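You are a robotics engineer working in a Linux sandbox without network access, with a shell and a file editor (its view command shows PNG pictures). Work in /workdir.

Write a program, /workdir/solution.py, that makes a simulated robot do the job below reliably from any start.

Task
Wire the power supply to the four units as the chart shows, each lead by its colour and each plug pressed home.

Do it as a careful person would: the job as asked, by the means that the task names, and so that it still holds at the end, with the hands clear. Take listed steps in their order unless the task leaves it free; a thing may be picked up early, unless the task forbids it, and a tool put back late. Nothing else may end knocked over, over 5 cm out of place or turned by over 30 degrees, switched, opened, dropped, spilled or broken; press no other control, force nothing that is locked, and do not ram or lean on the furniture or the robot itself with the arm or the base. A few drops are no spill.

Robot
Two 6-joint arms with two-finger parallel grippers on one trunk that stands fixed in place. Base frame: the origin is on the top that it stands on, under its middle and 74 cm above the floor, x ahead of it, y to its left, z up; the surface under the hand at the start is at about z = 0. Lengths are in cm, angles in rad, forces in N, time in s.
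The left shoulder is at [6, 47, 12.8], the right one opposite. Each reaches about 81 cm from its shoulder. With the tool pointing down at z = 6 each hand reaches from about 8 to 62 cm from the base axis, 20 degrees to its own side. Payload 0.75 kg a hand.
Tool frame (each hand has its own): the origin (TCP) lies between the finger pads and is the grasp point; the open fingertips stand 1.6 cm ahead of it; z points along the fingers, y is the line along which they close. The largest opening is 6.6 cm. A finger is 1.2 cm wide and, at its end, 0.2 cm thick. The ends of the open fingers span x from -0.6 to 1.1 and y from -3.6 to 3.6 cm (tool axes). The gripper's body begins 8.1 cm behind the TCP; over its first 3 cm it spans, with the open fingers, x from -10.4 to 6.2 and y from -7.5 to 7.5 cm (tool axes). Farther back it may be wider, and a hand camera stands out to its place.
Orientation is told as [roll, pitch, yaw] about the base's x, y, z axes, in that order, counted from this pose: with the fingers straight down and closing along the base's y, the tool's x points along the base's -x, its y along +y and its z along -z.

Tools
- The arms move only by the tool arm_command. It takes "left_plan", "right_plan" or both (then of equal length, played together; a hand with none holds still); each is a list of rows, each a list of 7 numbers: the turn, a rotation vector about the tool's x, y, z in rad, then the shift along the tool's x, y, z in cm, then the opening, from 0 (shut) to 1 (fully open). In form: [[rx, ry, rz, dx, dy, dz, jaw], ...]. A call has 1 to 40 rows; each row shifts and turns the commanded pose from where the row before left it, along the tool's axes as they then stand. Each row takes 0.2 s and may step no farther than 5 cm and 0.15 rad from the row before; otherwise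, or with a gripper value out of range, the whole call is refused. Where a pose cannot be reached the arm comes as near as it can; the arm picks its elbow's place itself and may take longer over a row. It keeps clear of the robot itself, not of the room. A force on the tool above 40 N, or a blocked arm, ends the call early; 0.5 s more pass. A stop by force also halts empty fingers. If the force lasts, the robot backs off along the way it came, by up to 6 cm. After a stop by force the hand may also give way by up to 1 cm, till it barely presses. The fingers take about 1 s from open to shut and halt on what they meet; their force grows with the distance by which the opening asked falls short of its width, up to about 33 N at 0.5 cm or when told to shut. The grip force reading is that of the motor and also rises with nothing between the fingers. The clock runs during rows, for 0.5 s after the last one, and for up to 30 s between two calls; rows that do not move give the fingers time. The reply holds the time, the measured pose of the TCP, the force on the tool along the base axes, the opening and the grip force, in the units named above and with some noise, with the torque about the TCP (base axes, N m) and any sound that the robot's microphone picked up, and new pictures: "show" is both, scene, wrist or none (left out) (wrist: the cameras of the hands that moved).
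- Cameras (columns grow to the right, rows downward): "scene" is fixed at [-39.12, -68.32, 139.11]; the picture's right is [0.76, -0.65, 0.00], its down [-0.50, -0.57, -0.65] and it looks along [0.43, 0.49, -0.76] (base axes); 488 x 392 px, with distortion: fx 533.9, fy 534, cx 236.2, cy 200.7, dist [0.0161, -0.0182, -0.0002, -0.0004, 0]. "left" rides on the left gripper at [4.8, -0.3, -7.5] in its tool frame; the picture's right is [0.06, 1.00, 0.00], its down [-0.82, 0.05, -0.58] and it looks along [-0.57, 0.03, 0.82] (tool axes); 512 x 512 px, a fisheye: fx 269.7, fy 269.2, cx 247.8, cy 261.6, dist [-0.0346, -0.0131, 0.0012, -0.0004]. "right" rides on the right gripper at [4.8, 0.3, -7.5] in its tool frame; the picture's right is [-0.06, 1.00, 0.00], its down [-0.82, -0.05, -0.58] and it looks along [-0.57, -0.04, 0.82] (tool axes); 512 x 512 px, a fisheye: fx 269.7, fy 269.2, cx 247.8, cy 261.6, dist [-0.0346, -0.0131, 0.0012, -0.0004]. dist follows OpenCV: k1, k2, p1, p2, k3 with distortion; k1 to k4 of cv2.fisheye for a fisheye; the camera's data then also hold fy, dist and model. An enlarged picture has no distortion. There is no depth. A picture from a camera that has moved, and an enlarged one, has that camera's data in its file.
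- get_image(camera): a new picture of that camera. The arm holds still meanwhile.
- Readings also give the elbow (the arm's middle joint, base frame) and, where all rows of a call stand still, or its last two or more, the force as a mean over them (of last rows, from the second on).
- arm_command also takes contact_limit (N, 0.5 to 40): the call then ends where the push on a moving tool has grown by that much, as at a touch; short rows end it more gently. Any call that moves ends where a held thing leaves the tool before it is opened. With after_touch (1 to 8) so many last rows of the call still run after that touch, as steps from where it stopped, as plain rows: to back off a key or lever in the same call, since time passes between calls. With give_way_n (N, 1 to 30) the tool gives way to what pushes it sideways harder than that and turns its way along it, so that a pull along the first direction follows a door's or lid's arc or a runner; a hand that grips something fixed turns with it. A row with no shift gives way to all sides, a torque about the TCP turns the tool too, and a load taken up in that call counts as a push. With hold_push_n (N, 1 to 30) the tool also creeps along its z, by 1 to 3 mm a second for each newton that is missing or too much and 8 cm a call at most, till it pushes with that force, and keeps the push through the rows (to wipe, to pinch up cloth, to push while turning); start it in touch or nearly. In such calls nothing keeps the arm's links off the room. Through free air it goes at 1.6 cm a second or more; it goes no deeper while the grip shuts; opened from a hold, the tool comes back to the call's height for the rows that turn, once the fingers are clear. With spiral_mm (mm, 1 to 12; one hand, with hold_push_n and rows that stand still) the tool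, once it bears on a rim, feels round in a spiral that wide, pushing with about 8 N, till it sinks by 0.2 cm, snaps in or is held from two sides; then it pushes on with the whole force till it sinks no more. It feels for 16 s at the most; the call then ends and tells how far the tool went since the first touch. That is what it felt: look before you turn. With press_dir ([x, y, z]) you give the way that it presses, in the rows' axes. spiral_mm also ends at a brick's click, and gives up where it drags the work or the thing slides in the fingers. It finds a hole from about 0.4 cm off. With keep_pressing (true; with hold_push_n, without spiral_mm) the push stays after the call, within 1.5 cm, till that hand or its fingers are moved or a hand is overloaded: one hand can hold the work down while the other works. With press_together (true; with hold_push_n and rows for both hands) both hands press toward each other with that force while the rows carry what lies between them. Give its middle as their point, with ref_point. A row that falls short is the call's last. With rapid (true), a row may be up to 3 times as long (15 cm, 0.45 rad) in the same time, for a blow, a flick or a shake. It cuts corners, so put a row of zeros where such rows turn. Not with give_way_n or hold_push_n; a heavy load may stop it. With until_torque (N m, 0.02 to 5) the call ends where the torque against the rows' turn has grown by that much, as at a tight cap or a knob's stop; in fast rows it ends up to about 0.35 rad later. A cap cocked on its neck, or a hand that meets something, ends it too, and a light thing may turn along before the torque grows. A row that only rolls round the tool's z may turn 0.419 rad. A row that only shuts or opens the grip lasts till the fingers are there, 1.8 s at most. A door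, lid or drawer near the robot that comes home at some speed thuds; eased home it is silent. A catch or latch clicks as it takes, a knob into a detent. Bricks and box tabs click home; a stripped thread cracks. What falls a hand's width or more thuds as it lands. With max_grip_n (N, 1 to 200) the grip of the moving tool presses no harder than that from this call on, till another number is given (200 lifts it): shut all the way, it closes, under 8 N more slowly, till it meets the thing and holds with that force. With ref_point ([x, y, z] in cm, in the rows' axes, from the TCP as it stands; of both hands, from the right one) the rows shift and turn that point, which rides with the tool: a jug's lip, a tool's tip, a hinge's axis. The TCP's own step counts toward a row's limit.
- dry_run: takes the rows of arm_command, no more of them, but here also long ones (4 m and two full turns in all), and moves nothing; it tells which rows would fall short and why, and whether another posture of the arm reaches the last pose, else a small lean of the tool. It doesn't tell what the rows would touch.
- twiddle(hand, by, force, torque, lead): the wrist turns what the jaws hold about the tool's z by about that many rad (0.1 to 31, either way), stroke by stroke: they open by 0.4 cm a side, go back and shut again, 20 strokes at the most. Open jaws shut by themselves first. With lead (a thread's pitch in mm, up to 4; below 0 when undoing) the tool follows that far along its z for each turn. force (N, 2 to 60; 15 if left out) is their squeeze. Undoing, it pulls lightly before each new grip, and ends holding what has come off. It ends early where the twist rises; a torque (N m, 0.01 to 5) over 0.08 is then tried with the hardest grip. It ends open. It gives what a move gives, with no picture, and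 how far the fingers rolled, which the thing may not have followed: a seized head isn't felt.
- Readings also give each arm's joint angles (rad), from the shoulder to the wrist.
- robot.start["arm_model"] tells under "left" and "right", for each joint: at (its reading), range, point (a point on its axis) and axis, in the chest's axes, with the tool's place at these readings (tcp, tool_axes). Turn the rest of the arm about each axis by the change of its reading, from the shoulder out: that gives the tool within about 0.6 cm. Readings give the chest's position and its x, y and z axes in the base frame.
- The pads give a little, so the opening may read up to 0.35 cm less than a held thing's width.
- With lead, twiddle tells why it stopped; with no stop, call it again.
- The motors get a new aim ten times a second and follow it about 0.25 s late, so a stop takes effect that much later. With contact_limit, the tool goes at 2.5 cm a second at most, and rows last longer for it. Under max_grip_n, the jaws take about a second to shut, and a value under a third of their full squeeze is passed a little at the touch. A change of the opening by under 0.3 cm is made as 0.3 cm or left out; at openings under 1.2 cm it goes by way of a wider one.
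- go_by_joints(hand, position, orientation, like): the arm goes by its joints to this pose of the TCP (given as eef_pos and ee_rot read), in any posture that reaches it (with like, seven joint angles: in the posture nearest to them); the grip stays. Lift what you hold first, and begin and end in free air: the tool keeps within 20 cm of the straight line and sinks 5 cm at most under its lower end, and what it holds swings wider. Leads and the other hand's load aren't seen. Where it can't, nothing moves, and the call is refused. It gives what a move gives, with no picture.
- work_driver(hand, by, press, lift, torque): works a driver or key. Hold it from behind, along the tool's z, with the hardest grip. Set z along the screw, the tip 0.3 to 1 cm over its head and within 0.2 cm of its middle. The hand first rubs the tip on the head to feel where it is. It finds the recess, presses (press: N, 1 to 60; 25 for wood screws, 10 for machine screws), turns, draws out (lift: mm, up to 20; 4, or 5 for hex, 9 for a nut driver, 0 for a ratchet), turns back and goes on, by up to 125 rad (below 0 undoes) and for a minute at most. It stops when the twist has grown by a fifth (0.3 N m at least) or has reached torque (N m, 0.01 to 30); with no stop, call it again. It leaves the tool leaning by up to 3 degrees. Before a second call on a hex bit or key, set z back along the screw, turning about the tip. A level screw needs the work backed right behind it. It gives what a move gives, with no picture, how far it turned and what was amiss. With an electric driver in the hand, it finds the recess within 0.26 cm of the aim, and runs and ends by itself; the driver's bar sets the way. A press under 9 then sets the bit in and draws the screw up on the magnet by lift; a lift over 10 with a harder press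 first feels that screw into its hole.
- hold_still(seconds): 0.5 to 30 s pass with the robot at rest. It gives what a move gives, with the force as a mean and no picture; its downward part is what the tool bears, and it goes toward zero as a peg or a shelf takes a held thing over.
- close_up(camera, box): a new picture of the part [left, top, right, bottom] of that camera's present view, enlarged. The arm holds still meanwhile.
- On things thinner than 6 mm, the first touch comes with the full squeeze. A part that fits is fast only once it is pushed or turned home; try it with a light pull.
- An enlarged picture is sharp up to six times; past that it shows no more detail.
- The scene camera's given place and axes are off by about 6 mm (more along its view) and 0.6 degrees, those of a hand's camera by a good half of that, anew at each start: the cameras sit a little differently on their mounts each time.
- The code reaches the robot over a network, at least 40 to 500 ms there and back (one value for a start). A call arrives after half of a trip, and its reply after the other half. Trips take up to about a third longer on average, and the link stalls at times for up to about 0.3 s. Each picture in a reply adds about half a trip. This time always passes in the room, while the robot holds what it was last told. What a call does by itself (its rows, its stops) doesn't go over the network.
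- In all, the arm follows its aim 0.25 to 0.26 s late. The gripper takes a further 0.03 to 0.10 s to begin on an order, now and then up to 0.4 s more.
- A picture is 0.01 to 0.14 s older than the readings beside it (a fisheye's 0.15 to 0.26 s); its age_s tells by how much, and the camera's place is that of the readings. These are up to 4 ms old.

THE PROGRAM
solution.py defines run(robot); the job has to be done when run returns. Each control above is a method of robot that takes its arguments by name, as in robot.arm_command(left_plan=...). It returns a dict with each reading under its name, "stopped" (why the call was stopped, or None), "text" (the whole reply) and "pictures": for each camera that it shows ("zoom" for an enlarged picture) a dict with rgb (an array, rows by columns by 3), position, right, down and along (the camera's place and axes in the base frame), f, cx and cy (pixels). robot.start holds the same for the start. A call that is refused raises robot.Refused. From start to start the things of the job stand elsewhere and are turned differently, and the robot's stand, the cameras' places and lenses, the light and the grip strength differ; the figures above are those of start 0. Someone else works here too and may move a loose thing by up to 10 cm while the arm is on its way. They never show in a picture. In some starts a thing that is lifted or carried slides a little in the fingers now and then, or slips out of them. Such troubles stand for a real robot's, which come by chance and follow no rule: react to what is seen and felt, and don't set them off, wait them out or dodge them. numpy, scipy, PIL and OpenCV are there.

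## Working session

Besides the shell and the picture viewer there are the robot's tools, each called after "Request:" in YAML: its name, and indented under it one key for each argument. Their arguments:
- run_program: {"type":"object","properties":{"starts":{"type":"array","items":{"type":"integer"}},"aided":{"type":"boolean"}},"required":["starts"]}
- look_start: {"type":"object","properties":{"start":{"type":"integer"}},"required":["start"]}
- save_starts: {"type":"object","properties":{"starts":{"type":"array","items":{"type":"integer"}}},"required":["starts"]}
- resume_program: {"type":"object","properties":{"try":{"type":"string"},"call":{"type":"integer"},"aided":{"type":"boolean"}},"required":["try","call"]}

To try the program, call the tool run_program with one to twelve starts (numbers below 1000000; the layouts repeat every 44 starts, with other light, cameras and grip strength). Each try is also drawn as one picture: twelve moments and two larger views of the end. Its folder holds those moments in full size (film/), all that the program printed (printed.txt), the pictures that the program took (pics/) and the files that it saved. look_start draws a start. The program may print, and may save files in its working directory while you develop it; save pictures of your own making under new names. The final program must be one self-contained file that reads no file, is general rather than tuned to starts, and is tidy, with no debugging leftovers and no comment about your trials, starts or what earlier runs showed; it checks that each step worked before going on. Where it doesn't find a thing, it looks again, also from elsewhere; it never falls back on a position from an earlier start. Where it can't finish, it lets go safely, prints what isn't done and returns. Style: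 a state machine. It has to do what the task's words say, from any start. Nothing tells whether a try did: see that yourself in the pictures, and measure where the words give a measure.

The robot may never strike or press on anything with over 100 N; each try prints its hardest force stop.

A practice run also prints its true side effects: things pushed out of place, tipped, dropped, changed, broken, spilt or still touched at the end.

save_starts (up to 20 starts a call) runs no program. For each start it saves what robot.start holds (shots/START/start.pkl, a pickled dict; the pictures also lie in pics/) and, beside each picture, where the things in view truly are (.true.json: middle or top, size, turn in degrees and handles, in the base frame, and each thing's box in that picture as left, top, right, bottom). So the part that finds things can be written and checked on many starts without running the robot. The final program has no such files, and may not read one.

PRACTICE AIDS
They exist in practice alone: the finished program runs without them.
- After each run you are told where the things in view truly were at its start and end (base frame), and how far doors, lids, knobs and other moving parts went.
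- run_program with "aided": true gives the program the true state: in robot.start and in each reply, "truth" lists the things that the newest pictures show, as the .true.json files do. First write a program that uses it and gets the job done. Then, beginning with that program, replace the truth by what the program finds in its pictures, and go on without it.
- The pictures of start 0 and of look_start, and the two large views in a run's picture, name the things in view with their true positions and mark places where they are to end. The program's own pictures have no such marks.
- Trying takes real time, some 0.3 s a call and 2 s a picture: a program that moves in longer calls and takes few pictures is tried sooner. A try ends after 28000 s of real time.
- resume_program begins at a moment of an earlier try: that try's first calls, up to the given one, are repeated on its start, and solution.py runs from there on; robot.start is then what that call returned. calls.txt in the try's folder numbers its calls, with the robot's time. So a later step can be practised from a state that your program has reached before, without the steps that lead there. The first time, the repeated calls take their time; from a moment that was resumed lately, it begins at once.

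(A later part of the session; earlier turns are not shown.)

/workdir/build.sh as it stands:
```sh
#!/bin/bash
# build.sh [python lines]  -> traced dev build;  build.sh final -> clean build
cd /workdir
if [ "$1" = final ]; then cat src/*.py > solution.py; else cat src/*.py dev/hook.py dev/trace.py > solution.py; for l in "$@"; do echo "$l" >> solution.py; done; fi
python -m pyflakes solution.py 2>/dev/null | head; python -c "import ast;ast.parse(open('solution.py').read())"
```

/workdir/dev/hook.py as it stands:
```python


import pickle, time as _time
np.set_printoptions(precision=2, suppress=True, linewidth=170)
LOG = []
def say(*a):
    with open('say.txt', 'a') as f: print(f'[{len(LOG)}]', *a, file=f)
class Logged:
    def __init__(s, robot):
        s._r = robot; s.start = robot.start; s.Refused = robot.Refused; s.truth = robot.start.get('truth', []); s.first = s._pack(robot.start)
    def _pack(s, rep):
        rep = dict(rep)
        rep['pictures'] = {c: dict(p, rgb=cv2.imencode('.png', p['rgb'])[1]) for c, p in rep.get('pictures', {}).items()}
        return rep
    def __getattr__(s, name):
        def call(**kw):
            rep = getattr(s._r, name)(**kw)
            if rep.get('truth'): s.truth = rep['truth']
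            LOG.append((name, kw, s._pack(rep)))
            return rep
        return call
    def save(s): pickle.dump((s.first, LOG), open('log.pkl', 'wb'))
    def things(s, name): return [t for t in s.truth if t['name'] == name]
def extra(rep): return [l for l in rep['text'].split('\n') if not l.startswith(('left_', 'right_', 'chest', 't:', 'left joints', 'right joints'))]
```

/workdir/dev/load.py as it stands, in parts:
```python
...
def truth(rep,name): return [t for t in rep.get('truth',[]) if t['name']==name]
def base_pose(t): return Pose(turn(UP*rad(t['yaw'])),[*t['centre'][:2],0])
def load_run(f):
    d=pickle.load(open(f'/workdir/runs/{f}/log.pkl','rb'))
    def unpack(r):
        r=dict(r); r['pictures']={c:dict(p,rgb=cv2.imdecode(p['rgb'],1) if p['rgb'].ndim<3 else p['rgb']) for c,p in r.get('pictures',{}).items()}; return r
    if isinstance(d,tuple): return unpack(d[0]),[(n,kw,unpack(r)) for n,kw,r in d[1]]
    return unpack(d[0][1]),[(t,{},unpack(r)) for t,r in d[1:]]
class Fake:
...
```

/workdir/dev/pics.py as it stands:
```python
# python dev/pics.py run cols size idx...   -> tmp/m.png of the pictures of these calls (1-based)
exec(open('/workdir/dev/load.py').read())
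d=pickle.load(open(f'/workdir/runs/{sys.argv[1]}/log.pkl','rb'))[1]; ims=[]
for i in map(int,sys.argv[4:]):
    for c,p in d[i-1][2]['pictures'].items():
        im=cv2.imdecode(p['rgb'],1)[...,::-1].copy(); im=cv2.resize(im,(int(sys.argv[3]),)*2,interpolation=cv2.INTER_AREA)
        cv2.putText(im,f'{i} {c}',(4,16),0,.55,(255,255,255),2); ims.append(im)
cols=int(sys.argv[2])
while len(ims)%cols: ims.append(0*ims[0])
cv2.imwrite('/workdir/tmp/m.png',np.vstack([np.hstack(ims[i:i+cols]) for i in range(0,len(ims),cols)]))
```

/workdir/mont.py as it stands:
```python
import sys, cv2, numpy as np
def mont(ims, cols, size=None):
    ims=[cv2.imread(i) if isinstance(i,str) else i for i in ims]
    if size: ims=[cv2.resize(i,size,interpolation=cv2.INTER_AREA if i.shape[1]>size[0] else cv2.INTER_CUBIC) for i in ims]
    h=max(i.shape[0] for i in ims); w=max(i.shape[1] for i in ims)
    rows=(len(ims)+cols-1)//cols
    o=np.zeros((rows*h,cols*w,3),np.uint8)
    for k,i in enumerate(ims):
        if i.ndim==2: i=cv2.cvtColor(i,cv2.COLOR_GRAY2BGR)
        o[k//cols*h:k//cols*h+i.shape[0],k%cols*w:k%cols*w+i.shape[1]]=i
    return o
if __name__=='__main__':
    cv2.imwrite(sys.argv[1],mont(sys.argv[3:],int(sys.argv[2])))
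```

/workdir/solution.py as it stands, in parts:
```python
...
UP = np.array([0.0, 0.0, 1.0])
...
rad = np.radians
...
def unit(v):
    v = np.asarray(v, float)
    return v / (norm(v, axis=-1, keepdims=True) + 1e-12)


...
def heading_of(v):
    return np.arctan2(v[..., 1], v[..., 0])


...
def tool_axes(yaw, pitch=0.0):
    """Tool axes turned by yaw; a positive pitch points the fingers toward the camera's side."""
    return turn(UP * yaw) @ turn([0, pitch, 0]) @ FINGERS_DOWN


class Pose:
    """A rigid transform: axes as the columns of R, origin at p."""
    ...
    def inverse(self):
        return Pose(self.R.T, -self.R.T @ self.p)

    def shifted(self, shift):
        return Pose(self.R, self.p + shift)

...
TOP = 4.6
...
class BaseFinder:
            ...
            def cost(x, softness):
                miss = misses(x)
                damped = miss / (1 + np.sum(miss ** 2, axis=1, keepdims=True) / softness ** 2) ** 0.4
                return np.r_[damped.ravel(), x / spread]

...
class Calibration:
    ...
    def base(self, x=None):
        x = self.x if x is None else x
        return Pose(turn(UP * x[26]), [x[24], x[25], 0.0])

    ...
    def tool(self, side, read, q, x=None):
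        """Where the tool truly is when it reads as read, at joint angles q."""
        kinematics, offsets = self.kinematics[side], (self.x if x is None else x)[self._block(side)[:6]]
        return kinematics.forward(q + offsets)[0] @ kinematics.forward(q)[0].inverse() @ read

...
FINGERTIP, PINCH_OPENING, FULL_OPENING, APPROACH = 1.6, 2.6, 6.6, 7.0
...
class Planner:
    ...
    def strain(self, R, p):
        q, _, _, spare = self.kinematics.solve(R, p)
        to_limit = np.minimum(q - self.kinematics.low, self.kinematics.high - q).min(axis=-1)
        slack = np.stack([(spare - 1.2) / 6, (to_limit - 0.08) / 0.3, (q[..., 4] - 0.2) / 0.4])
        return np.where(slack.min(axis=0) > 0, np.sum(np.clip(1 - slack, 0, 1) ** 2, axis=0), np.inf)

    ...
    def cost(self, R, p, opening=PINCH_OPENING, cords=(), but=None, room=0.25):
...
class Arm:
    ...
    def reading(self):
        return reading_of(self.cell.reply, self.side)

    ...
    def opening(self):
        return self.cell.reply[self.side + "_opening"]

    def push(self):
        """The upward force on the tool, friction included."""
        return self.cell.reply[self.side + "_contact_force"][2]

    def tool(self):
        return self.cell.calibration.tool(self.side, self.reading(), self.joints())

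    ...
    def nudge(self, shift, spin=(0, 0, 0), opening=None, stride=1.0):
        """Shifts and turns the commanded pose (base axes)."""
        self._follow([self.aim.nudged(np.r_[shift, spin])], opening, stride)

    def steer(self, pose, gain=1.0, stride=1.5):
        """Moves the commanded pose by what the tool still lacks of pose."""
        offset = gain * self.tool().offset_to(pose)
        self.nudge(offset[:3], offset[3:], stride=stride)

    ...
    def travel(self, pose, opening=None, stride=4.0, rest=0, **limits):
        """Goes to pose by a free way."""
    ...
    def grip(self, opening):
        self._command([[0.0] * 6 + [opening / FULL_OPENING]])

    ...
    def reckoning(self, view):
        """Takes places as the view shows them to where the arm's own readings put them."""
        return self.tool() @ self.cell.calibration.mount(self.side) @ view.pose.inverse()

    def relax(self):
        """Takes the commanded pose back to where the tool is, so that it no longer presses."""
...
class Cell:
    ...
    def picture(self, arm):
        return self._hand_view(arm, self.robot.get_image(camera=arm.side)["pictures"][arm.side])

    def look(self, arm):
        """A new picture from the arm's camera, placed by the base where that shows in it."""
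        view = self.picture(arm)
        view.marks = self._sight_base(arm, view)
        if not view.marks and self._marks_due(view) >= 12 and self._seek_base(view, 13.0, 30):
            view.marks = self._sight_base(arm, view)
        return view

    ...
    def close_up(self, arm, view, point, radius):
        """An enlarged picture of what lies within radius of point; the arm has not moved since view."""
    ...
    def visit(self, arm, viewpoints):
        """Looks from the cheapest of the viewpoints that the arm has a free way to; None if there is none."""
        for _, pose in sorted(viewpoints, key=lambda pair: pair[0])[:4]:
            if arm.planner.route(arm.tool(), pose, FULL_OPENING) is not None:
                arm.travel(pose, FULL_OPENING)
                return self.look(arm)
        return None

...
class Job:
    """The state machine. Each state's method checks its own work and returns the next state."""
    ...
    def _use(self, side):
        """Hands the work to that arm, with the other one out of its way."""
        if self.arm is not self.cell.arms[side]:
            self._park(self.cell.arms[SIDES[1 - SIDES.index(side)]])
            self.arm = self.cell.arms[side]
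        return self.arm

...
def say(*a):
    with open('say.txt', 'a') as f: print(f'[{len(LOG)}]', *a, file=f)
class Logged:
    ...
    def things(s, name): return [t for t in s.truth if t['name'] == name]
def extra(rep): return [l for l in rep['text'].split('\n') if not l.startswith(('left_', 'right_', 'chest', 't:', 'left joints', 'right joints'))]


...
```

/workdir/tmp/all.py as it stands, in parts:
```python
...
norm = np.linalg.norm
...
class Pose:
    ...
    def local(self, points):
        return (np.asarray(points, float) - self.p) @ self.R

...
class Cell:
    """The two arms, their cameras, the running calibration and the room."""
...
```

View /workdir/tmp/m.png

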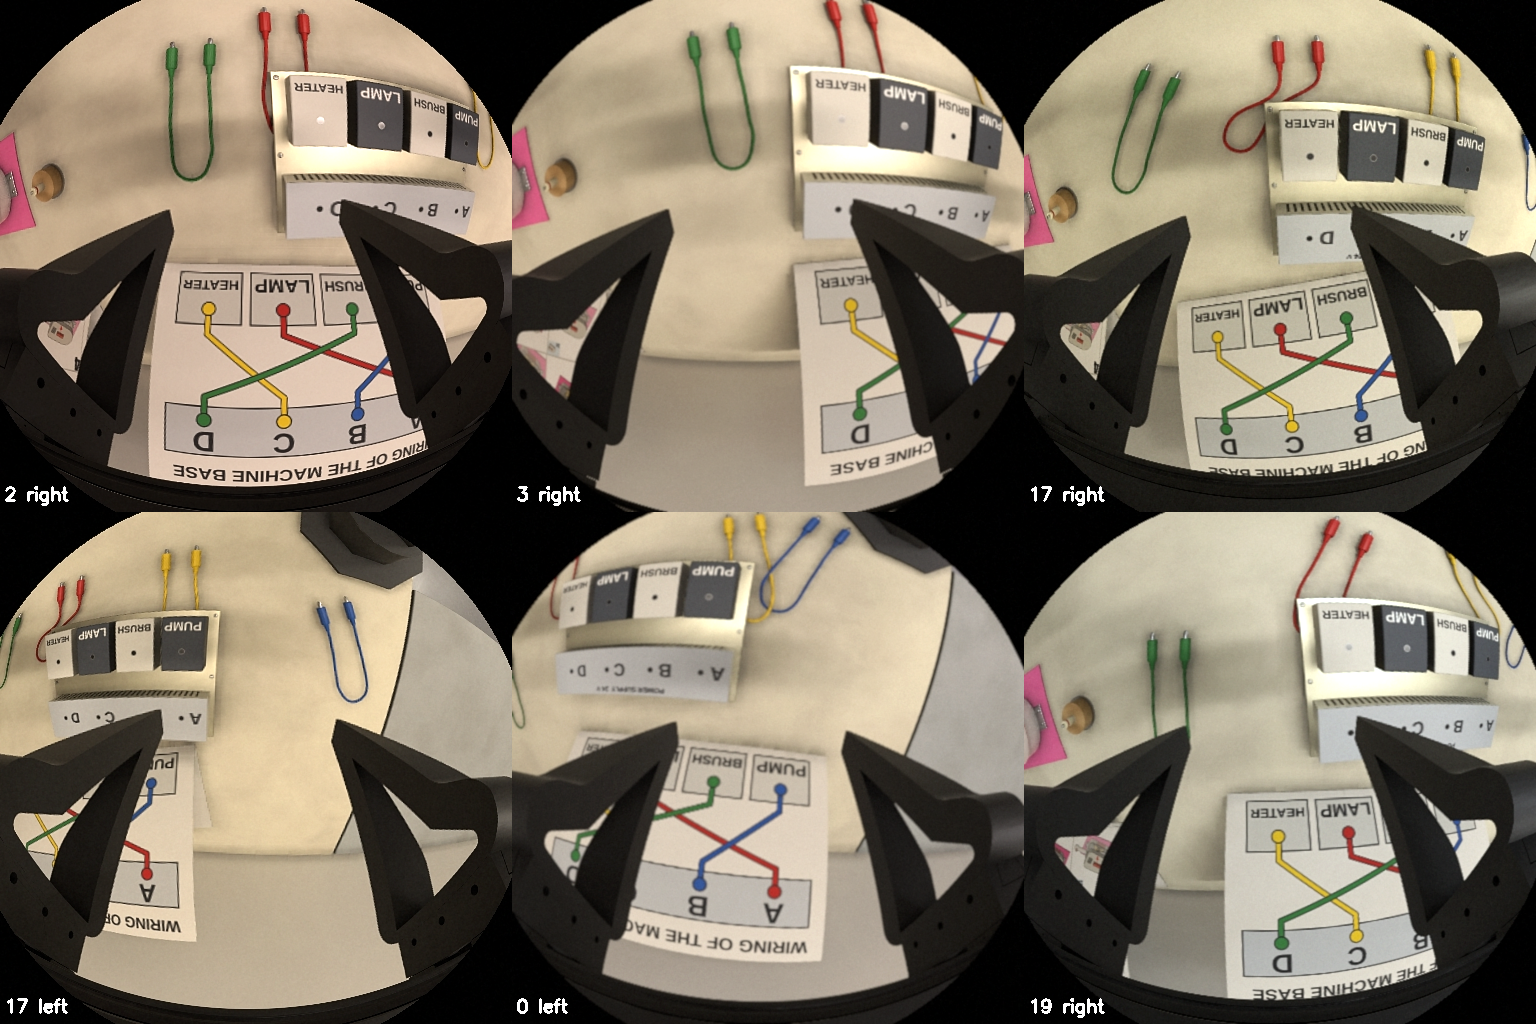

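```bash
cd /workdir && cat > tmp/a.py <<'E'
exec(open('/workdir/dev/load.py').read())
for run in ('019_start2','019_start0','019_start1','019_start15'):
    first,log=pickle.load(open(f'/workdir/runs/{run}/log.pkl','rb'))
    out=[]
    B=None
    for i,(n,kw,r) in enumerate(log):
        t=truth(r,'machine base')
        if t: B=base_pose(t[0])
        for c,p in r['pictures'].items():
            if c!='zoom' and B is not None:
                l=B.local(p['position']); d=norm(np.maximum(np.abs(l[:2])-[14.2,9.8],0))
                if l[2]<9 and t: out.append((round(d/l[2],1),i+1,l.round(0).tolist()))
    print(run,sorted(out)[::-1][:8])
first,log=pickle.load(open(f'/workdir/runs/019_start2/log.pkl','rb'))
for i in (308,309,310,311):
    n,kw,r=log[i-1]; print(i,n,r['left_eef_pos'],r['left_contact_force'],[l for l in r['text'].split('\n') if not l.startswith(('left_','right_','chest'))])
E
python tmp/a.py; cat runs/019_start2/printed.txt | tail -5
```

```text
019_start2 [(np.float64(1.6), 368, [8.0, -19.0, 6.0]), (np.float64(1.5), 364, [7.0, -22.0, 8.0]), (np.float64(0.7), 141, [-8.0, -15.0, 7.0]), (np.float64(0.6), 234, [18.0, 10.0, 7.0]), (np.float64(0.3), 182, [-10.0, 12.0, 7.0]), (np.float64(0.0), 64, [3.0, 2.0, 9.0])]
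019_start0 [(np.float64(1.6), 130, [27.0, -15.0, 9.0]), (np.float64(1.2), 196, [-3.0, -20.0, 8.0]), (np.float64(1.1), 353, [-4.0, -19.0, 9.0]), (np.float64(1.0), 356, [-4.0, -18.0, 8.0]), (np.float64(0.9), 219, [18.0, 1.0, 5.0]), (np.float64(0.5), 204, [18.0, 2.0, 8.0]), (np.float64(0.4), 416, [-18.0, 11.0, 9.0]), (np.float64(0.0), 286, [13.0, -5.0, 7.0])]
019_start1 [(np.float64(1.2), 356, [2.0, -19.0, 8.0]), (np.float64(1.0), 379, [-19.0, 6.0, 5.0]), (np.float64(1.0), 359, [2.0, -18.0, 8.0]), (np.float64(0.7), 367, [-19.0, 6.0, 7.0]), (np.float64(0.7), 268, [1.0, -14.0, 6.0]), (np.float64(0.6), 230, [18.0, 9.0, 7.0]), (np.float64(0.6), 148, [-10.0, -13.0, 6.0]), (np.float64(0.4), 256, [1.0, -13.0, 9.0])]
019_start15 [(np.float64(1.9), 181, [-25.0, -0.0, 6.0]), (np.float64(1.4), 177, [-27.0, 0.0, 9.0]), (np.float64(0.8), 401, [-19.0, 10.0, 7.0]), (np.float64(0.6), 387, [-20.0, 10.0, 9.0]), (np.float64(0.5), 156, [-8.0, -14.0, 7.0]), (np.float64(0.3), 235, [-11.0, 12.0, 7.0]), (np.float64(0.0), 357, [14.0, -2.0, 8.0]), (np.float64(0.0), 281, [5.0, -9.0, 8.0])]
308 arm_command [20.67, -1.78, 1.59] [-5.3, 10.4, 2.3] ['t: 542.3', "left joints allow a turn about the tool's z of: [4.014, -1.92]"]
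309 arm_command [20.53, -1.52, 3.97] [1.7, -3.8, -7.3] ['t: 544.0', "left joints allow a turn about the tool's z of: [4.014, -1.92]"]
310 arm_command [19.87, 4.55, 24.38] [-3.4, 12.1, -12.1] ['t: 546.8', "left joints allow a turn about the tool's z of: [4.189, -1.745]", 'stops so far: 1, the hardest at 40 N', 'stopped in row 9 (left hand): the force on the tool passed its limit at 40 N (the readings are from after the stop); the commanded pose is now the measured one']
311 arm_command [19.96, 4.57, 24.44] [0.4, 2.0, -3.7] ['t: 547.8', "left joints allow a turn about the tool's z of: [4.189, -1.745]", 'stops so far: 1, the hardest at 40 N', "stopped in row 1 (left hand): the force on the tool changed by as much as was asked; the commanded pose now lies on the row's line, as far along as the tool got"]
PICK: the green plug lies too close to something
PICK: the green plug lies too close to something
CARRY: the left arm was stopped
RECOVER: the left arm was stopped
FIND_PLUGS: the left arm has no free way
```

```bash
cd /workdir && cat > tmp/a.py <<'E'
exec(open('/workdir/dev/load.py').read())
ims=[]
for run,idx in (('019_start2',(368,364)),('019_start0',(130,196)),('019_start15',(181,177))):
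    first,log=pickle.load(open(f'/workdir/runs/{run}/log.pkl','rb'))
    for i in idx:
        for c,p in log[i-1][2]['pictures'].items():
            im=cv2.imdecode(p['rgb'],1)[...,::-1]; im=np.clip(im*(220/np.percentile(im,95)),0,255).astype(np.uint8).copy(); cv2.putText(im,f'{run} {i}',(4,500),0,.6,(255,255,255),2); ims.append(im)
cv2.imwrite('tmp/m.png',np.vstack([np.hstack(ims[:3]),np.hstack(ims[3:])]))
E
python tmp/a.py; ls runs/019_start2/pics | head -3; ls runs/019_start2/pics | wc -l; df -h /workdir | tail -1
```

```text
000_left.json
000_left.png
000_right.json
446
/dev/vda        252G  2.4G   79G   3% /
```

View /workdir/tmp/m.png

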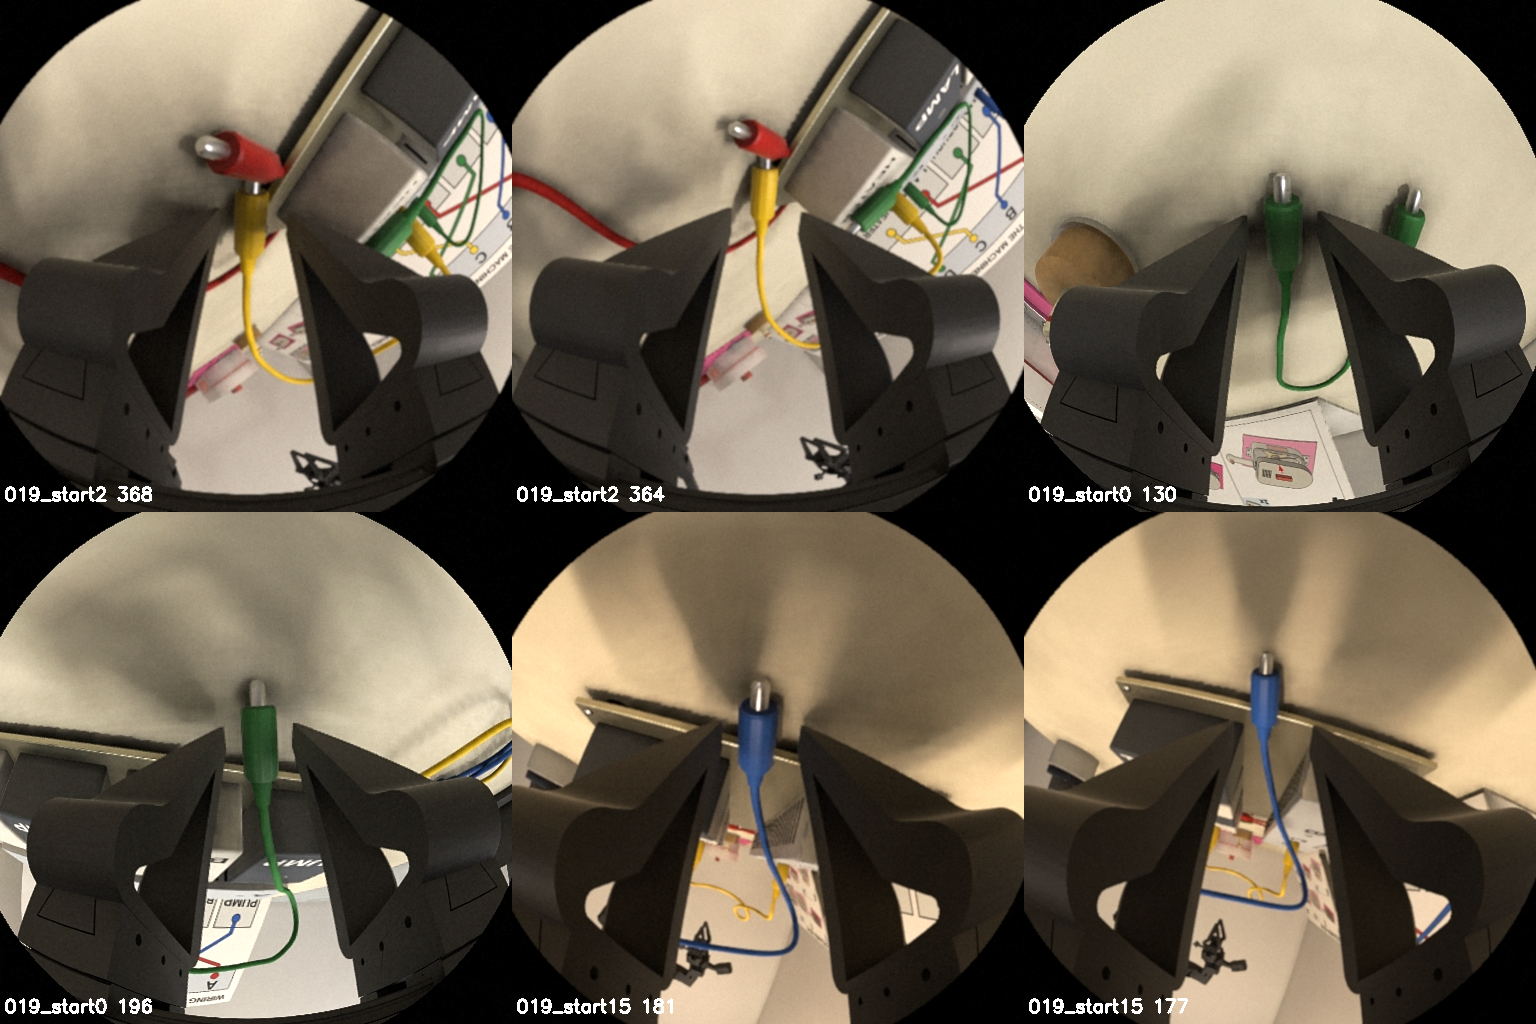

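```bash
cd /workdir && cat > dev/x_foot.py <<'E'

def experiment(job):
    cell = job.cell; arm = job._use('left'); B = job.calibration.base()
    def T(): return [(t['centre'], t['yaw'], t['tilt']) for t in cell.robot.things('machine base')], [t['corners'] for t in cell.robot.things('red lead')]
    def F(): return np.array(cell.reply[arm.side + '_contact_force'])
    mount = job.calibration.mount('left')
    for eye, corner in (([-8, -22, 2.6], [-12, -8, .3]), ([0, -20, 2.6], [12, -8, .3])):
        eye, corner = B(eye), B(corner)
        for pitch in (-38, -30, 60):
            R = tool_axes(heading_of(corner - eye), rad(pitch))
            pose = Pose(R, eye - R @ mount.p)
            pose.p[2] = max(pose.p[2], 2.2)
            c = arm.planner.cost(R[None], pose.p[None], 2.6)[0]
            say('view', pitch, pose.p, (pose @ mount).p, (pose @ mount).R[:, 2], c)
    for corner in ([-12, -8, .3], [12, -8, .3]):
        corner = B(corner); opts = []
        for yaw in np.arange(24) * np.pi / 12:
            for pitch in (-52, -58, -64):
                R = tool_axes(yaw, rad(pitch)); d = unit(R[:, 2] * [1, 1, 0])
                p = corner - 11 * d; p[2] = 3.0
                opts.append((arm.planner.cost(R[None], p[None], 6.6, room=0.6)[0] + 0.1 * pitch, Pose(R, p)))
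        opts = [o for o in opts if np.isfinite(o[0])]
        say('opts', len(opts))
        v = cell.visit(arm, opts)
        if v is not None:
            cell.close_up(arm, v, corner, 4.0); say('eye', B.local(v.pose.p))
            arm.nudge(10 * UP, stride=3)
    B = job.calibration.base(); opts = []
    for a in cell.arms.values():
        for flip in (0, np.pi):
            for pitch in rad([-30, -15, 0, 15, 30]):
                R = tool_axes(heading_of(B.R[:, 1]) + flip, pitch); p = B([9.9, -4.2, TOP - 1.3]) - FINGERTIP * R[:, 2]
                opts.append((a.planner.strain(R[None], p[None])[0] + a.planner.strain(R[None], p[None] + 6 * UP)[0] + abs(pitch), a.side, Pose(R, p)))
    c, side, pose = min(opts, key=lambda o: o[0]); say('grasp', c, side, pose.p, pose.R[:, 2])
    arm = job._use(side); local = B.inverse() @ pose
    arm.travel(pose.shifted(6 * UP), 6.2)
    for gaps in ((2.5,), (1.8, 1.6, 0.5, 0.0, 0.0)):
        v = cell.look(arm); pose = arm.reckoning(v) @ job.calibration.base() @ local
        for g in gaps:
            arm.steer(pose.shifted(g * UP), .9); say(g, pose.local(arm.tool().p), F())
    cell.picture(arm); say(T())
    arm.grip(0.0); cell.picture(arm); say(T(), F())
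    z0 = arm.tool().p.copy()
    for k in range(7):
        arm.nudge(0.7 * UP); say('up', arm.tool().p - z0, arm.aim.p - arm.reading().p, F(), arm.opening())
        if arm.tool().p[2] - z0[2] > 1.3: break
    cell.picture(arm); say(T())
    for k in range(3):
        arm.nudge(-1.8 * B.R[:, 0]); say('side', arm.tool().p - z0, arm.aim.p - arm.reading().p, F(), arm.opening())
    cell.picture(arm); say(T())
    for k in range(7):
        arm.nudge(-0.7 * UP); say('down', arm.tool().p - z0, arm.aim.p - arm.reading().p, F(), arm.opening(), extra(cell.reply))
        if arm.push() > 2 and arm.tool().p[2] - z0[2] < 0.5: break
    cell.picture(arm); say(T())
    for k in range(4):
        arm.nudge(np.clip((z0 - arm.tool().p) * [1, 1, 0], -2, 2)); say('back', arm.tool().p - z0, arm.aim.p - arm.reading().p, F(), arm.opening())
    cell.picture(arm); say(T())
    arm.relax(); arm.grip(6.2); arm.nudge(12 * UP, stride=2); cell.picture(arm); say(T())
    raise Halt
Job.read_chart = experiment
E
./build.sh && cat dev/x_foot.py >> solution.py && python - <<'E'
exec(open('/workdir/dev/load.py').read())
for p in (-52,42): R=tool_axes(0,rad(p)); print(p,R[:,2],R@[4.8,0,-7.5],R@[-.57,0,.82])
E
```

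```text
-52 [ 0.79  0.   -0.62] [-8.87  0.    0.84] [ 1.    0.   -0.06]
42 [-0.67  0.   -0.74] [1.45 0.   8.79] [-0.13  0.   -0.99]
```

Request:
run_program:
  starts: [2,5]
  aided: true

```text
start 2: the program ran to its end; ended at 478 s after 335 calls; force stops 7, the hardest at 40 N; side effects: none; picture: runs/020_start2/film.png
truly, at the start (base frame, cm): red lead middle [29.2, 0.1, 0.3]; red plug middle [20.5, 2.8, 0.7], turned 86.0 degrees; red plug middle [20.2, -1.4, 0.7], turned 86.0 degrees; blue lead middle [29.8, 47.1, 0.3]; blue plug middle [21.0, 44.4, 0.7], turned 121.0 degrees; blue plug middle [23.2, 40.8, 0.7], turned 121.0 degrees; yellow lead middle [30.9, 31.7, 0.3]; yellow plug middle [21.8, 32.3, 0.7], turned 100.0 degrees; yellow plug middle [22.5, 28.2, 0.7], turned 100.0 degrees; green lead middle [32.4, -10.9, 0.3]; green plug middle [23.8, -7.6, 0.7], turned 83.0 degrees; green plug middle [23.3, -11.8, 0.7], turned 82.0 degrees; machine base middle [36.9, 12.3, 2.3], turned -92.0 degrees; wiring chart middle [61.5, 1.6, 13.3], turned -97.0 degrees; new temperature probe middle [33.9, -33.1, 2.8], turned -92.0 degrees; probe holder middle [33.9, -33.1, 1.2], turned -92.0 degrees
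truly, at the end (base frame, cm): red lead middle [24.8, 2.6, 0.4]; red plug middle [15.0, 5.0, 0.7], turned 86.0 degrees; red plug middle [17.1, -2.1, 0.7], turned 103.0 degrees; blue lead middle [29.8, 47.1, 0.3]; blue plug middle [21.0, 44.4, 0.7], turned 121.0 degrees; blue plug middle [23.2, 40.8, 0.7], turned 121.0 degrees; yellow lead middle [28.2, 30.8, 0.3]; yellow plug middle [18.5, 30.9, 0.7], turned 100.0 degrees; yellow plug middle [20.6, 26.6, 0.7], turned 102.0 degrees; green lead middle [32.4, -10.9, 0.3]; green plug middle [23.8, -7.6, 0.7], turned 83.0 degrees; green plug middle [23.3, -11.8, 0.7], turned 82.0 degrees; machine base middle [31.0, 20.1, 2.5], turned -125.0 degrees; head cover middle [31.2, -53.3, 6.7], turned -92.0 degrees; new temperature probe middle [33.9, -33.1, 2.8], turned -92.0 degrees; probe holder middle [33.9, -33.1, 1.2], turned -92.0 degrees
READ_CHART: the left arm was stopped
RECOVER: the left arm was stopped
READ_CHART: the left arm was stopped
RECOVER: the left arm was stopped
READ_CHART: the left arm was stopped
READ_CHART: the left arm was stopped
RECOVER: the left arm was stopped
READ_CHART: the left arm was stopped
RECOVER: the left arm was stopped
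READ_CHART: the left arm was stopped
RECOVER: the left arm was stopped
READ_CHART: the left arm was stopped
RECOVER: the left arm was stopped
READ_CHART: the left arm was stopped
RECOVER: the left arm was stopped

start 5: the program ran to its end; ended at 607 s after 462 calls; force stops 4, the hardest at 40 N; side effects: none; picture: runs/020_start5/film.png
truly, at the start (base frame, cm): red lead middle [25.1, -0.5, 0.3]; red plug middle [16.0, 0.1, 0.7], turned 100.0 degrees; red plug middle [16.7, -4.0, 0.7], turned 99.0 degrees; blue lead middle [32.4, 45.5, 0.3]; blue plug middle [23.3, 46.5, 0.7], turned 98.0 degrees; blue plug middle [23.9, 42.3, 0.7], turned 98.0 degrees; yellow lead middle [37.6, 33.2, 0.3]; yellow plug middle [28.8, 35.5, 0.7], turned 89.0 degrees; yellow plug middle [28.7, 31.3, 0.7], turned 89.0 degrees; green lead middle [38.9, -16.1, 0.3]; green plug middle [29.8, -15.2, 0.7], turned 98.0 degrees; green plug middle [30.3, -19.4, 0.7], turned 98.0 degrees; head cover middle [31.2, -52.1, 6.7], turned -89.0 degrees; new temperature probe middle [33.0, -31.9, 2.8], turned -89.0 degrees; probe holder middle [33.0, -31.9, 1.2], turned -89.0 degrees; steamer head leaflet middle [63.1, -52.0, 13.3], turned -89.0 degrees
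truly, at the end (base frame, cm): red lead middle [21.3, 2.8, 0.3]; red plug middle [12.8, -1.0, 0.7], turned 126.0 degrees; red plug middle [15.9, -4.4, 0.7], turned 125.0 degrees; blue lead middle [32.5, 46.5, 0.3]; blue plug middle [23.3, 46.5, 0.7], turned 101.0 degrees; blue plug middle [24.3, 42.5, 0.7], turned 104.0 degrees; yellow lead middle [40.9, 36.0, 0.3]; yellow plug middle [35.9, 43.2, 0.7], turned 48.0 degrees; yellow plug middle [34.5, 42.3, 0.7], turned 35.0 degrees; green lead middle [38.9, -16.1, 0.3]; green plug middle [29.8, -15.2, 0.7], turned 98.0 degrees; green plug middle [30.3, -19.4, 0.7], turned 98.0 degrees; machine base middle [26.4, 24.1, 2.3], turned -130.0 degrees; head cover middle [31.2, -52.1, 6.7], turned -89.0 degrees; new temperature probe middle [33.0, -31.9, 2.8], turned -89.0 degrees; probe holder middle [33.0, -31.9, 1.2], turned -89.0 degrees
READ_CHART: the left arm was stopped
RECOVER: the left arm was stopped
READ_CHART: the left arm was stopped
READ_CHART: the left arm was stopped
READ_CHART: the left arm was stopped
RECOVER: the left arm was stopped
READ_CHART: the left arm was stopped
READ_CHART: the left arm was stopped
RECOVER: the left arm was stopped
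READ_CHART: the left arm was stopped
RECOVER: the left arm was stopped
READ_CHART: the left arm was stopped
READ_CHART: the left arm was stopped
READ_CHART: the left arm was stopped
READ_CHART: the left arm was stopped
READ_CHART: the left arm was stopped
```

```bash
cd /workdir && for r in 020_start2 020_start5; do awk '/== read_chart/{n++} n==1' runs/$r/say.txt | grep -v "view -\|view 60" | cut -c1-260 | head -36; echo; done
```

```text
(no output)
```

```bash
cd /workdir && for r in 020_start2 020_start5; do sed -n '/view -38/,/== recover/p' runs/$r/say.txt | awk '/== recover/{exit} 1' | grep -v "view -\|view 60" | cut -c1-260 | head -36; echo; done
```

```text
[16] opts 29
[18] look left marks 0 tool [18.5  21.73  3.31] resid [-0.  0. -0.]
[19] eye [ -5.64 -26.81   3.14]
[20] opts 7
[22] look left marks 0 tool [18.64  6.35  3.35] resid [-0. -0. -0.]
[23] eye [  2.82 -25.92   3.19]
[24] grasp 0.040271808803518515 left [32.05  2.57  4.9 ] [ 0.  0. -1.]
[26] look left marks 21 tool [31.94  2.81 10.85] resid [ 0.04 -0.03  0.01]
[27] 2.5 [-0.05 -0.32 -3.08] [-1.   1.3  2.4]
[28] look left marks 15 tool [32.18  2.17  8.02] resid [ 0.01 -0.01  0.  ]
[29] 1.8 [-0.02  0.   -1.94] [ 1.1 -3.2  3.6]
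[30] 1.6 [-0.01  0.   -1.7 ] [-0.6  1.1  3.2]
[31] 0.5 [ 0.06  0.1  -0.7 ] [ 0.3 -1.5  4.1]
[32] 0.0 [-0.02 -0.05  0.06] [-6.5 10.8  1.1]
[33] 0.0 [-0.05 -0.08  0.11] [-4.7  7.4  0.9]
[34] ([([36.9, 12.3, 2.3], -92.0, 0)], [[[22.7, 2.6, 0.7], [22.4, -1.5, 0.7], [34.3, -1.4, 0.2], [34.5, 1.5, 0.2]]])
[35]     grip 0.0 5.59 [32.17  2.45  4.79]
[36] ([([36.9, 12.3, 2.3], -92.0, 0)], [[[22.7, 2.6, 0.7], [22.4, -1.5, 0.7], [34.3, -1.4, 0.2], [34.5, 1.5, 0.2]]]) [-8.3 11.9  0.1]
[37] up [ 0.01 -0.    0.01] [-0.03  0.02  0.57] [-6.5 10.1 -7.1] 5.59
[38] up [-0.31  0.18  0.07] [ 0.28 -0.17  1.22] [ -7.4  13.2 -13.9] 5.62
[39] up [-0.67  0.39  0.11] [ 0.63 -0.38  1.88] [ -8.3  14.8 -18.8] 5.62
[40] up [-0.58  0.42  0.64] [ 0.54 -0.41  2.05] [-10.3  18.1 -19.3] 5.64
[41] up [-0.54  0.47  1.  ] [ 0.5  -0.46  2.4 ] [ -8.5  15.6 -21.9] 5.66
[42] up [-0.35  0.46  1.62] [ 0.31 -0.46  2.48] [ -7.8  15.8 -21.1] 5.66
[43] ([([36.7, 12.6, 3.1], -93.0, 3)], [[[22.7, 2.6, 0.7], [22.4, -1.5, 0.7], [34.3, -1.4, 0.2], [34.5, 1.5, 0.2]]])

[16] opts 28
[18] look left marks 0 tool [16.54 20.06  3.32] resid [-0.  0.  0.]
[19] eye [ -1.64 -25.06   3.17]
[20] opts 6
[22] look left marks 0 tool [18.17  9.14  3.2 ] resid [0. 0. 0.]
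[23] eye [ -1.91 -22.21   3.1 ]
[24] grasp 0.0 left [29.55  3.71  4.9 ] [ 0.  0. -1.]
[26] look left marks 20 tool [29.56  3.92 10.54] resid [ 0.03 -0.02  0.01]
[27] 2.5 [ 0.01 -0.25 -3.5 ] [ 1.7 -2.1  5.1]
[28] look left marks 15 tool [29.6   3.38  8.42] resid [ 0.02 -0.01  0.01]
[29] 1.8 [-0.04 -0.04 -1.81] [ 0.8 -2.7  4. ]
[30] 1.6 [ 0.   -0.03 -1.59] [0.1 1.1 3.9]
[31] 0.5 [-0.02  0.01 -0.74] [ 1.  -1.8  4.2]
[32] 0.0 [-0.15  0.01 -0.04] [ 1.7 -1.8  3.7]
[33] 0.0 [ 0.03 -0.09  0.2 ] [  6.2 -10.5   5.7]
[34] ([([33.9, 13.6, 2.3], -89.0, 0)], [[[18.2, 0.5, 0.7], [18.9, -3.7, 0.7], [30.4, -0.8, 0.2], [29.9, 2.0, 0.2]]])
[35]     grip 0.0 5.58 [29.55  3.58  4.68]
[36] ([([33.9, 13.6, 2.3], -89.0, 0)], [[[18.2, 0.5, 0.7], [18.9, -3.7, 0.7], [30.4, -0.8, 0.2], [29.9, 2.0, 0.2]]]) [  6.5 -13.    8.1]
[37] up [0. 0. 0.] [-0.29  0.12  0.7 ] [ 3.7 -5.4 -3.1] 5.58
[38] up [-0.3   0.16  0.04] [ 0.01 -0.04  1.35] [ -0.4  -0.8 -12.9] 5.62
[39] up [-0.69  0.4   0.08] [ 0.41 -0.27  2.  ] [ -4.9   7.1 -16.8] 5.62
[40] up [-1.06  0.61  0.22] [ 0.78 -0.48  2.55] [ -5.7   8.7 -21.7] 5.65
[41] up [-0.99  0.61  0.62] [ 0.72 -0.48  2.85] [ -6.2   9.3 -23.4] 5.65
[42] up [-0.9   0.65  1.07] [ 0.63 -0.52  3.1 ] [ -4.2   4.4 -24.2] 5.69
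[43] up [-0.95  0.73  1.36] [ 0.68 -0.6   3.5 ] [ -2.3   3.  -25.7] 5.72
[44] ([([33.4, 14.1, 2.9], -92.0, 3)], [[[17.6, 0.7, 0.7], [18.8, -3.6, 0.7], [29.8, 0.1, 0.2], [29.1, 3.2, 0.2]]])
```

```bash
cd /workdir && for r in 020_start2 020_start5; do sed -n '/view -38/,/== recover/p' runs/$r/say.txt | awk '/== recover/{exit} 1' | grep -v "view -\|view 60" | cut -c1-220 | tail -n +28; echo; done; python dev/pics.py 020_start2 3 512 18 19 23 34 36 43
```

```text
(no output)
```

View /workdir/tmp/m.png

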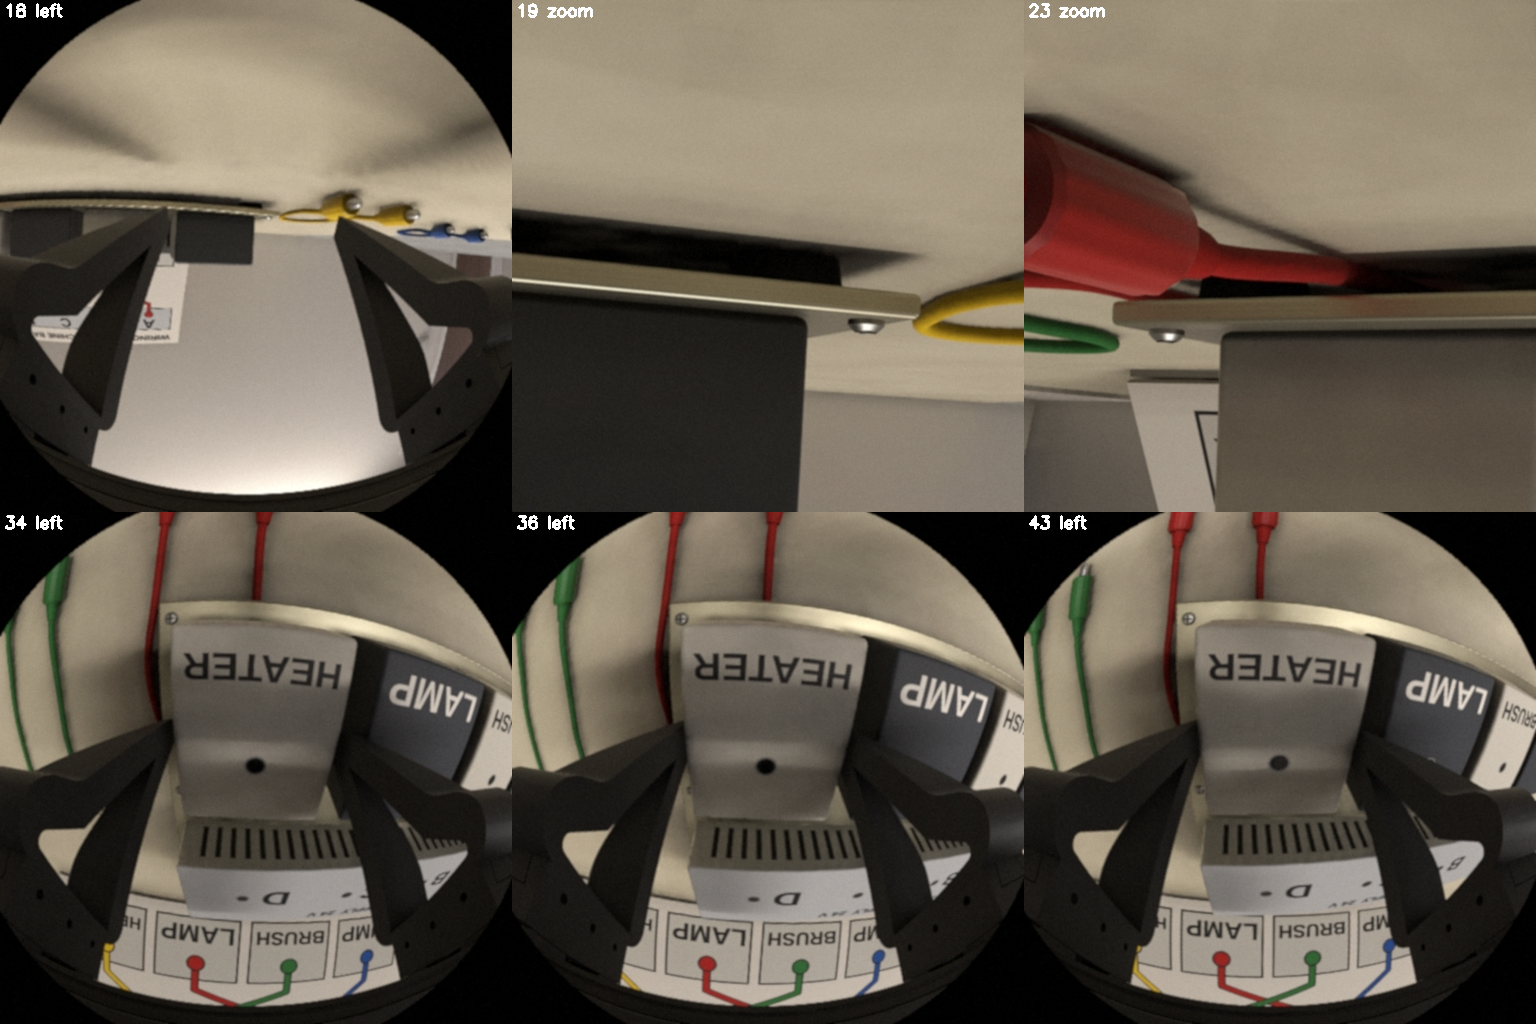

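```bash
cd /workdir && for r in 020_start2 020_start5; do grep -E "^\[[0-9]+\] (side|down|back|grasp|\(\[|!!)" runs/$r/say.txt | sed -e 's/\[\[\[.*//' | cut -c1-150 | head -42; echo; done
cat > tmp/a.py <<'E'
exec(open('/workdir/dev/load.py').read())
first,log=load_run('020_start2'); cell=Cell(Fake(first))
n,kw,r=log[43]; print(kw, r['text'][-300:])
E
python tmp/a.py
```

```text
[24] grasp 0.040271808803518515 left [32.05  2.57  4.9 ] [ 0.  0. -1.]
[34] ([([36.9, 12.3, 2.3], -92.0, 0)], 
[36] ([([36.9, 12.3, 2.3], -92.0, 0)], 
[43] ([([36.7, 12.6, 3.1], -93.0, 3)], 
[47] !! SETBACK recover the left arm was stopped ['stops so far: 1, the hardest at 40 N', 'stopped in row 4 (left hand): the held thing left the tool;
[59] grasp 0.04637302613654146 left [32.11  2.5   4.9 ] [ 0.  0. -1.]
[69] ([([35.9, 13.2, 2.3], -97.0, 0)], 
[71] ([([35.9, 13.2, 2.3], -97.0, 0)], 
[78] ([([35.7, 13.5, 3.0], -98.0, 3)], 
[82] !! SETBACK recover the left arm was stopped ['stops so far: 2, the hardest at 40 N', 'stopped in row 4 (left hand): the held thing left the tool;
[94] grasp 0.0 left [30.31  3.78  4.9 ] [ 0.  0. -1.]
[104] ([([35.1, 13.9, 2.5], -101.0, 1)], 
[106] ([([35.1, 13.9, 2.5], -101.0, 1)], 
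[124] grasp 0.0 left [29.05  4.76  4.9 ] [ 0.  0. -1.]
[134] ([([34.7, 14.4, 2.5], -103.0, 1)], 
[136] ([([34.7, 14.4, 2.5], -103.0, 1)], 
[143] ([([34.5, 14.8, 3.2], -105.0, 4)], 
[147] !! SETBACK recover the left arm was stopped ['stops so far: 3, the hardest at 40 N', 'stopped in row 4 (left hand): the held thing left the tool
[159] grasp 0.0 left [28.39  5.43  4.9 ] [ 0.  0. -1.]
[169] ([([34.0, 15.6, 2.5], -108.0, 1)], 
[171] ([([34.0, 15.6, 2.5], -108.0, 1)], 
[179] ([([33.7, 16.1, 3.1], -110.0, 3)], 
[183] !! SETBACK recover the left arm was stopped ['stops so far: 4, the hardest at 40 N', 'stopped in row 4 (left hand): the held thing left the tool
[195] grasp 0.0 left [26.95  7.17  4.9 ] [ 0.  0. -1.]
[205] ([([33.1, 16.8, 2.4], -113.0, 1)], 
[207] ([([33.1, 16.8, 2.4], -113.0, 1)], 
[214] ([([33.0, 17.3, 3.1], -115.0, 4)], 
[218] !! SETBACK recover the left arm was stopped ['stops so far: 5, the hardest at 40 N', 'stopped in row 4 (left hand): the held thing left the tool
[230] grasp 0.0 left [25.32  9.12  4.9 ] [ 0.  0. -1.]
[240] ([([32.5, 18.0, 2.3], -117.0, 0)], 
[242] ([([32.5, 18.0, 2.3], -117.0, 0)], 
[250] ([([32.3, 18.6, 3.1], -120.0, 3)], 
[254] !! SETBACK recover the left arm was stopped ['stops so far: 6, the hardest at 40 N', 'stopped in row 4 (left hand): the held thing left the tool
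[263] grasp 0.0 left [24.08 11.05  4.9 ] [ 0.  0. -1.]
[273] ([([31.9, 19.2, 2.5], -122.0, 1)], 
[275] ([([31.9, 19.2, 2.5], -122.0, 1)], 
[283] ([([31.7, 19.8, 3.2], -125.0, 4)], 
[287] !! SETBACK recover the left arm was stopped ['stops so far: 7, the hardest at 40 N', 'stopped in row 4 (left hand): the held thing left the tool
[296] grasp 0.0 left [22.93 12.96  4.9 ] [ 0.  0. -1.]
[306] ([([31.5, 20.3, 2.5], -126.0, 1)], 
[308] ([([31.5, 20.3, 2.5], -126.0, 1)], 
[315] ([([31.3, 20.9, 3.1], -129.0, 3)], 

[24] grasp 0.0 left [29.55  3.71  4.9 ] [ 0.  0. -1.]
[34] ([([33.9, 13.6, 2.3], -89.0, 0)], 
[36] ([([33.9, 13.6, 2.3], -89.0, 0)], 
[44] ([([33.4, 14.1, 2.9], -92.0, 3)], 
[48] !! SETBACK recover the left arm was stopped ['stops so far: 1, the hardest at 40 N', 'stopped in row 4 (left hand): the held thing left the tool;
[60] grasp 0.0 left [29.58  3.64  4.9 ] [ 0.  0. -1.]
[70] ([([32.8, 14.4, 2.5], -94.0, 1)], 
[72] ([([32.8, 14.4, 2.5], -94.0, 1)], 
[91] grasp 0.0 left [27.88  4.77  4.9 ] [ 0.  0. -1.]
[101] ([([32.3, 14.9, 2.5], -96.0, 1)], 
[103] ([([32.3, 14.9, 2.5], -96.0, 1)], 
[111] ([([32.0, 15.3, 3.1], -98.0, 3)], 
[124] grasp 0.0 left [26.98  5.47  4.9 ] [ 0.  0. -1.]
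[134] ([([31.9, 15.3, 2.5], -98.0, 1)], 
[136] ([([31.9, 15.3, 2.5], -98.0, 1)], 
[144] ([([31.6, 15.8, 3.1], -101.0, 3)], 
[148] !! SETBACK recover the left arm was stopped ['stops so far: 2, the hardest at 40 N', 'stopped in row 4 (left hand): the held thing left the tool
[160] grasp 0.0 left [26.31  6.07  4.9 ] [ 0.  0. -1.]
[170] ([([30.8, 16.4, 2.3], -104.0, 0)], 
[172] ([([30.8, 16.4, 2.3], -104.0, 0)], 
[180] ([([30.4, 17.0, 2.3], -106.0, 0)], 
[193] grasp 0.0 left [24.31  7.82  4.9 ] [ 0.  0. -1.]
[203] ([([30.4, 17.0, 2.3], -106.0, 0)], 
[205] ([([30.4, 17.0, 2.3], -106.0, 0)], 
[213] ([([30.1, 17.5, 2.9], -108.0, 2)], 
[217] !! SETBACK recover the left arm was stopped ['stops so far: 3, the hardest at 40 N', 'stopped in row 4 (left hand): the held thing left the tool
[229] grasp 0.0 left [23.56  8.65  4.9 ] [ 0.  0. -1.]
[239] ([([29.5, 18.2, 2.3], -111.0, 0)], 
[241] ([([29.5, 18.2, 2.3], -111.0, 0)], 
[249] ([([29.3, 18.7, 3.0], -114.0, 3)], 
[253] !! SETBACK recover the left arm was stopped ['stops so far: 4, the hardest at 40 N', 'stopped in row 4 (left hand): the held thing left the tool
[265] grasp 0.0 left [21.94 10.5   4.9 ] [ 0.  0. -1.]
[275] ([([28.7, 19.4, 2.3], -117.0, 0)], 
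[277] ([([28.7, 19.4, 2.3], -117.0, 0)], 
[296] grasp 0.0 left [20.54 12.47  4.9 ] [ 0.  0. -1.]
[306] ([([28.3, 20.1, 2.3], -120.0, 0)], 
[308] ([([28.3, 20.1, 2.3], -120.0, 0)], 
[315] ([([28.2, 20.7, 3.0], -122.0, 3)], 
[328] grasp 0.0 left [19.79 13.59  4.9 ] [ 0.  0. -1.]
[338] ([([28.0, 21.1, 2.3], -123.0, 0)], 
[340] ([([28.0, 21.1, 2.3], -123.0, 0)], 
[347] ([([27.8, 21.7, 2.7], -125.0, 2)], 

{'left_plan': [[0.0, 0.0, 0.0, -0.019327023698494372, 0.899787828174718, 0.0028862473180240045, 0.0], [0.0, 0.0, 0.0, -0.019327023698487267, 0.8997878281747185, 0.002886247318025781, 0.0]]} st position: [-0.0, -0.0, 12.79]
chest axes: [[1.0, 0.0, -0.0001], [0.0, 1.0, 0.0], [0.0001, 0.0, 1.0]]
stops so far: 1, the hardest at 40 N
stopped in row 2 (left hand): the force on the tool passed its limit at 40 N (the readings are from after the stop); the commanded pose is now the measured one
```

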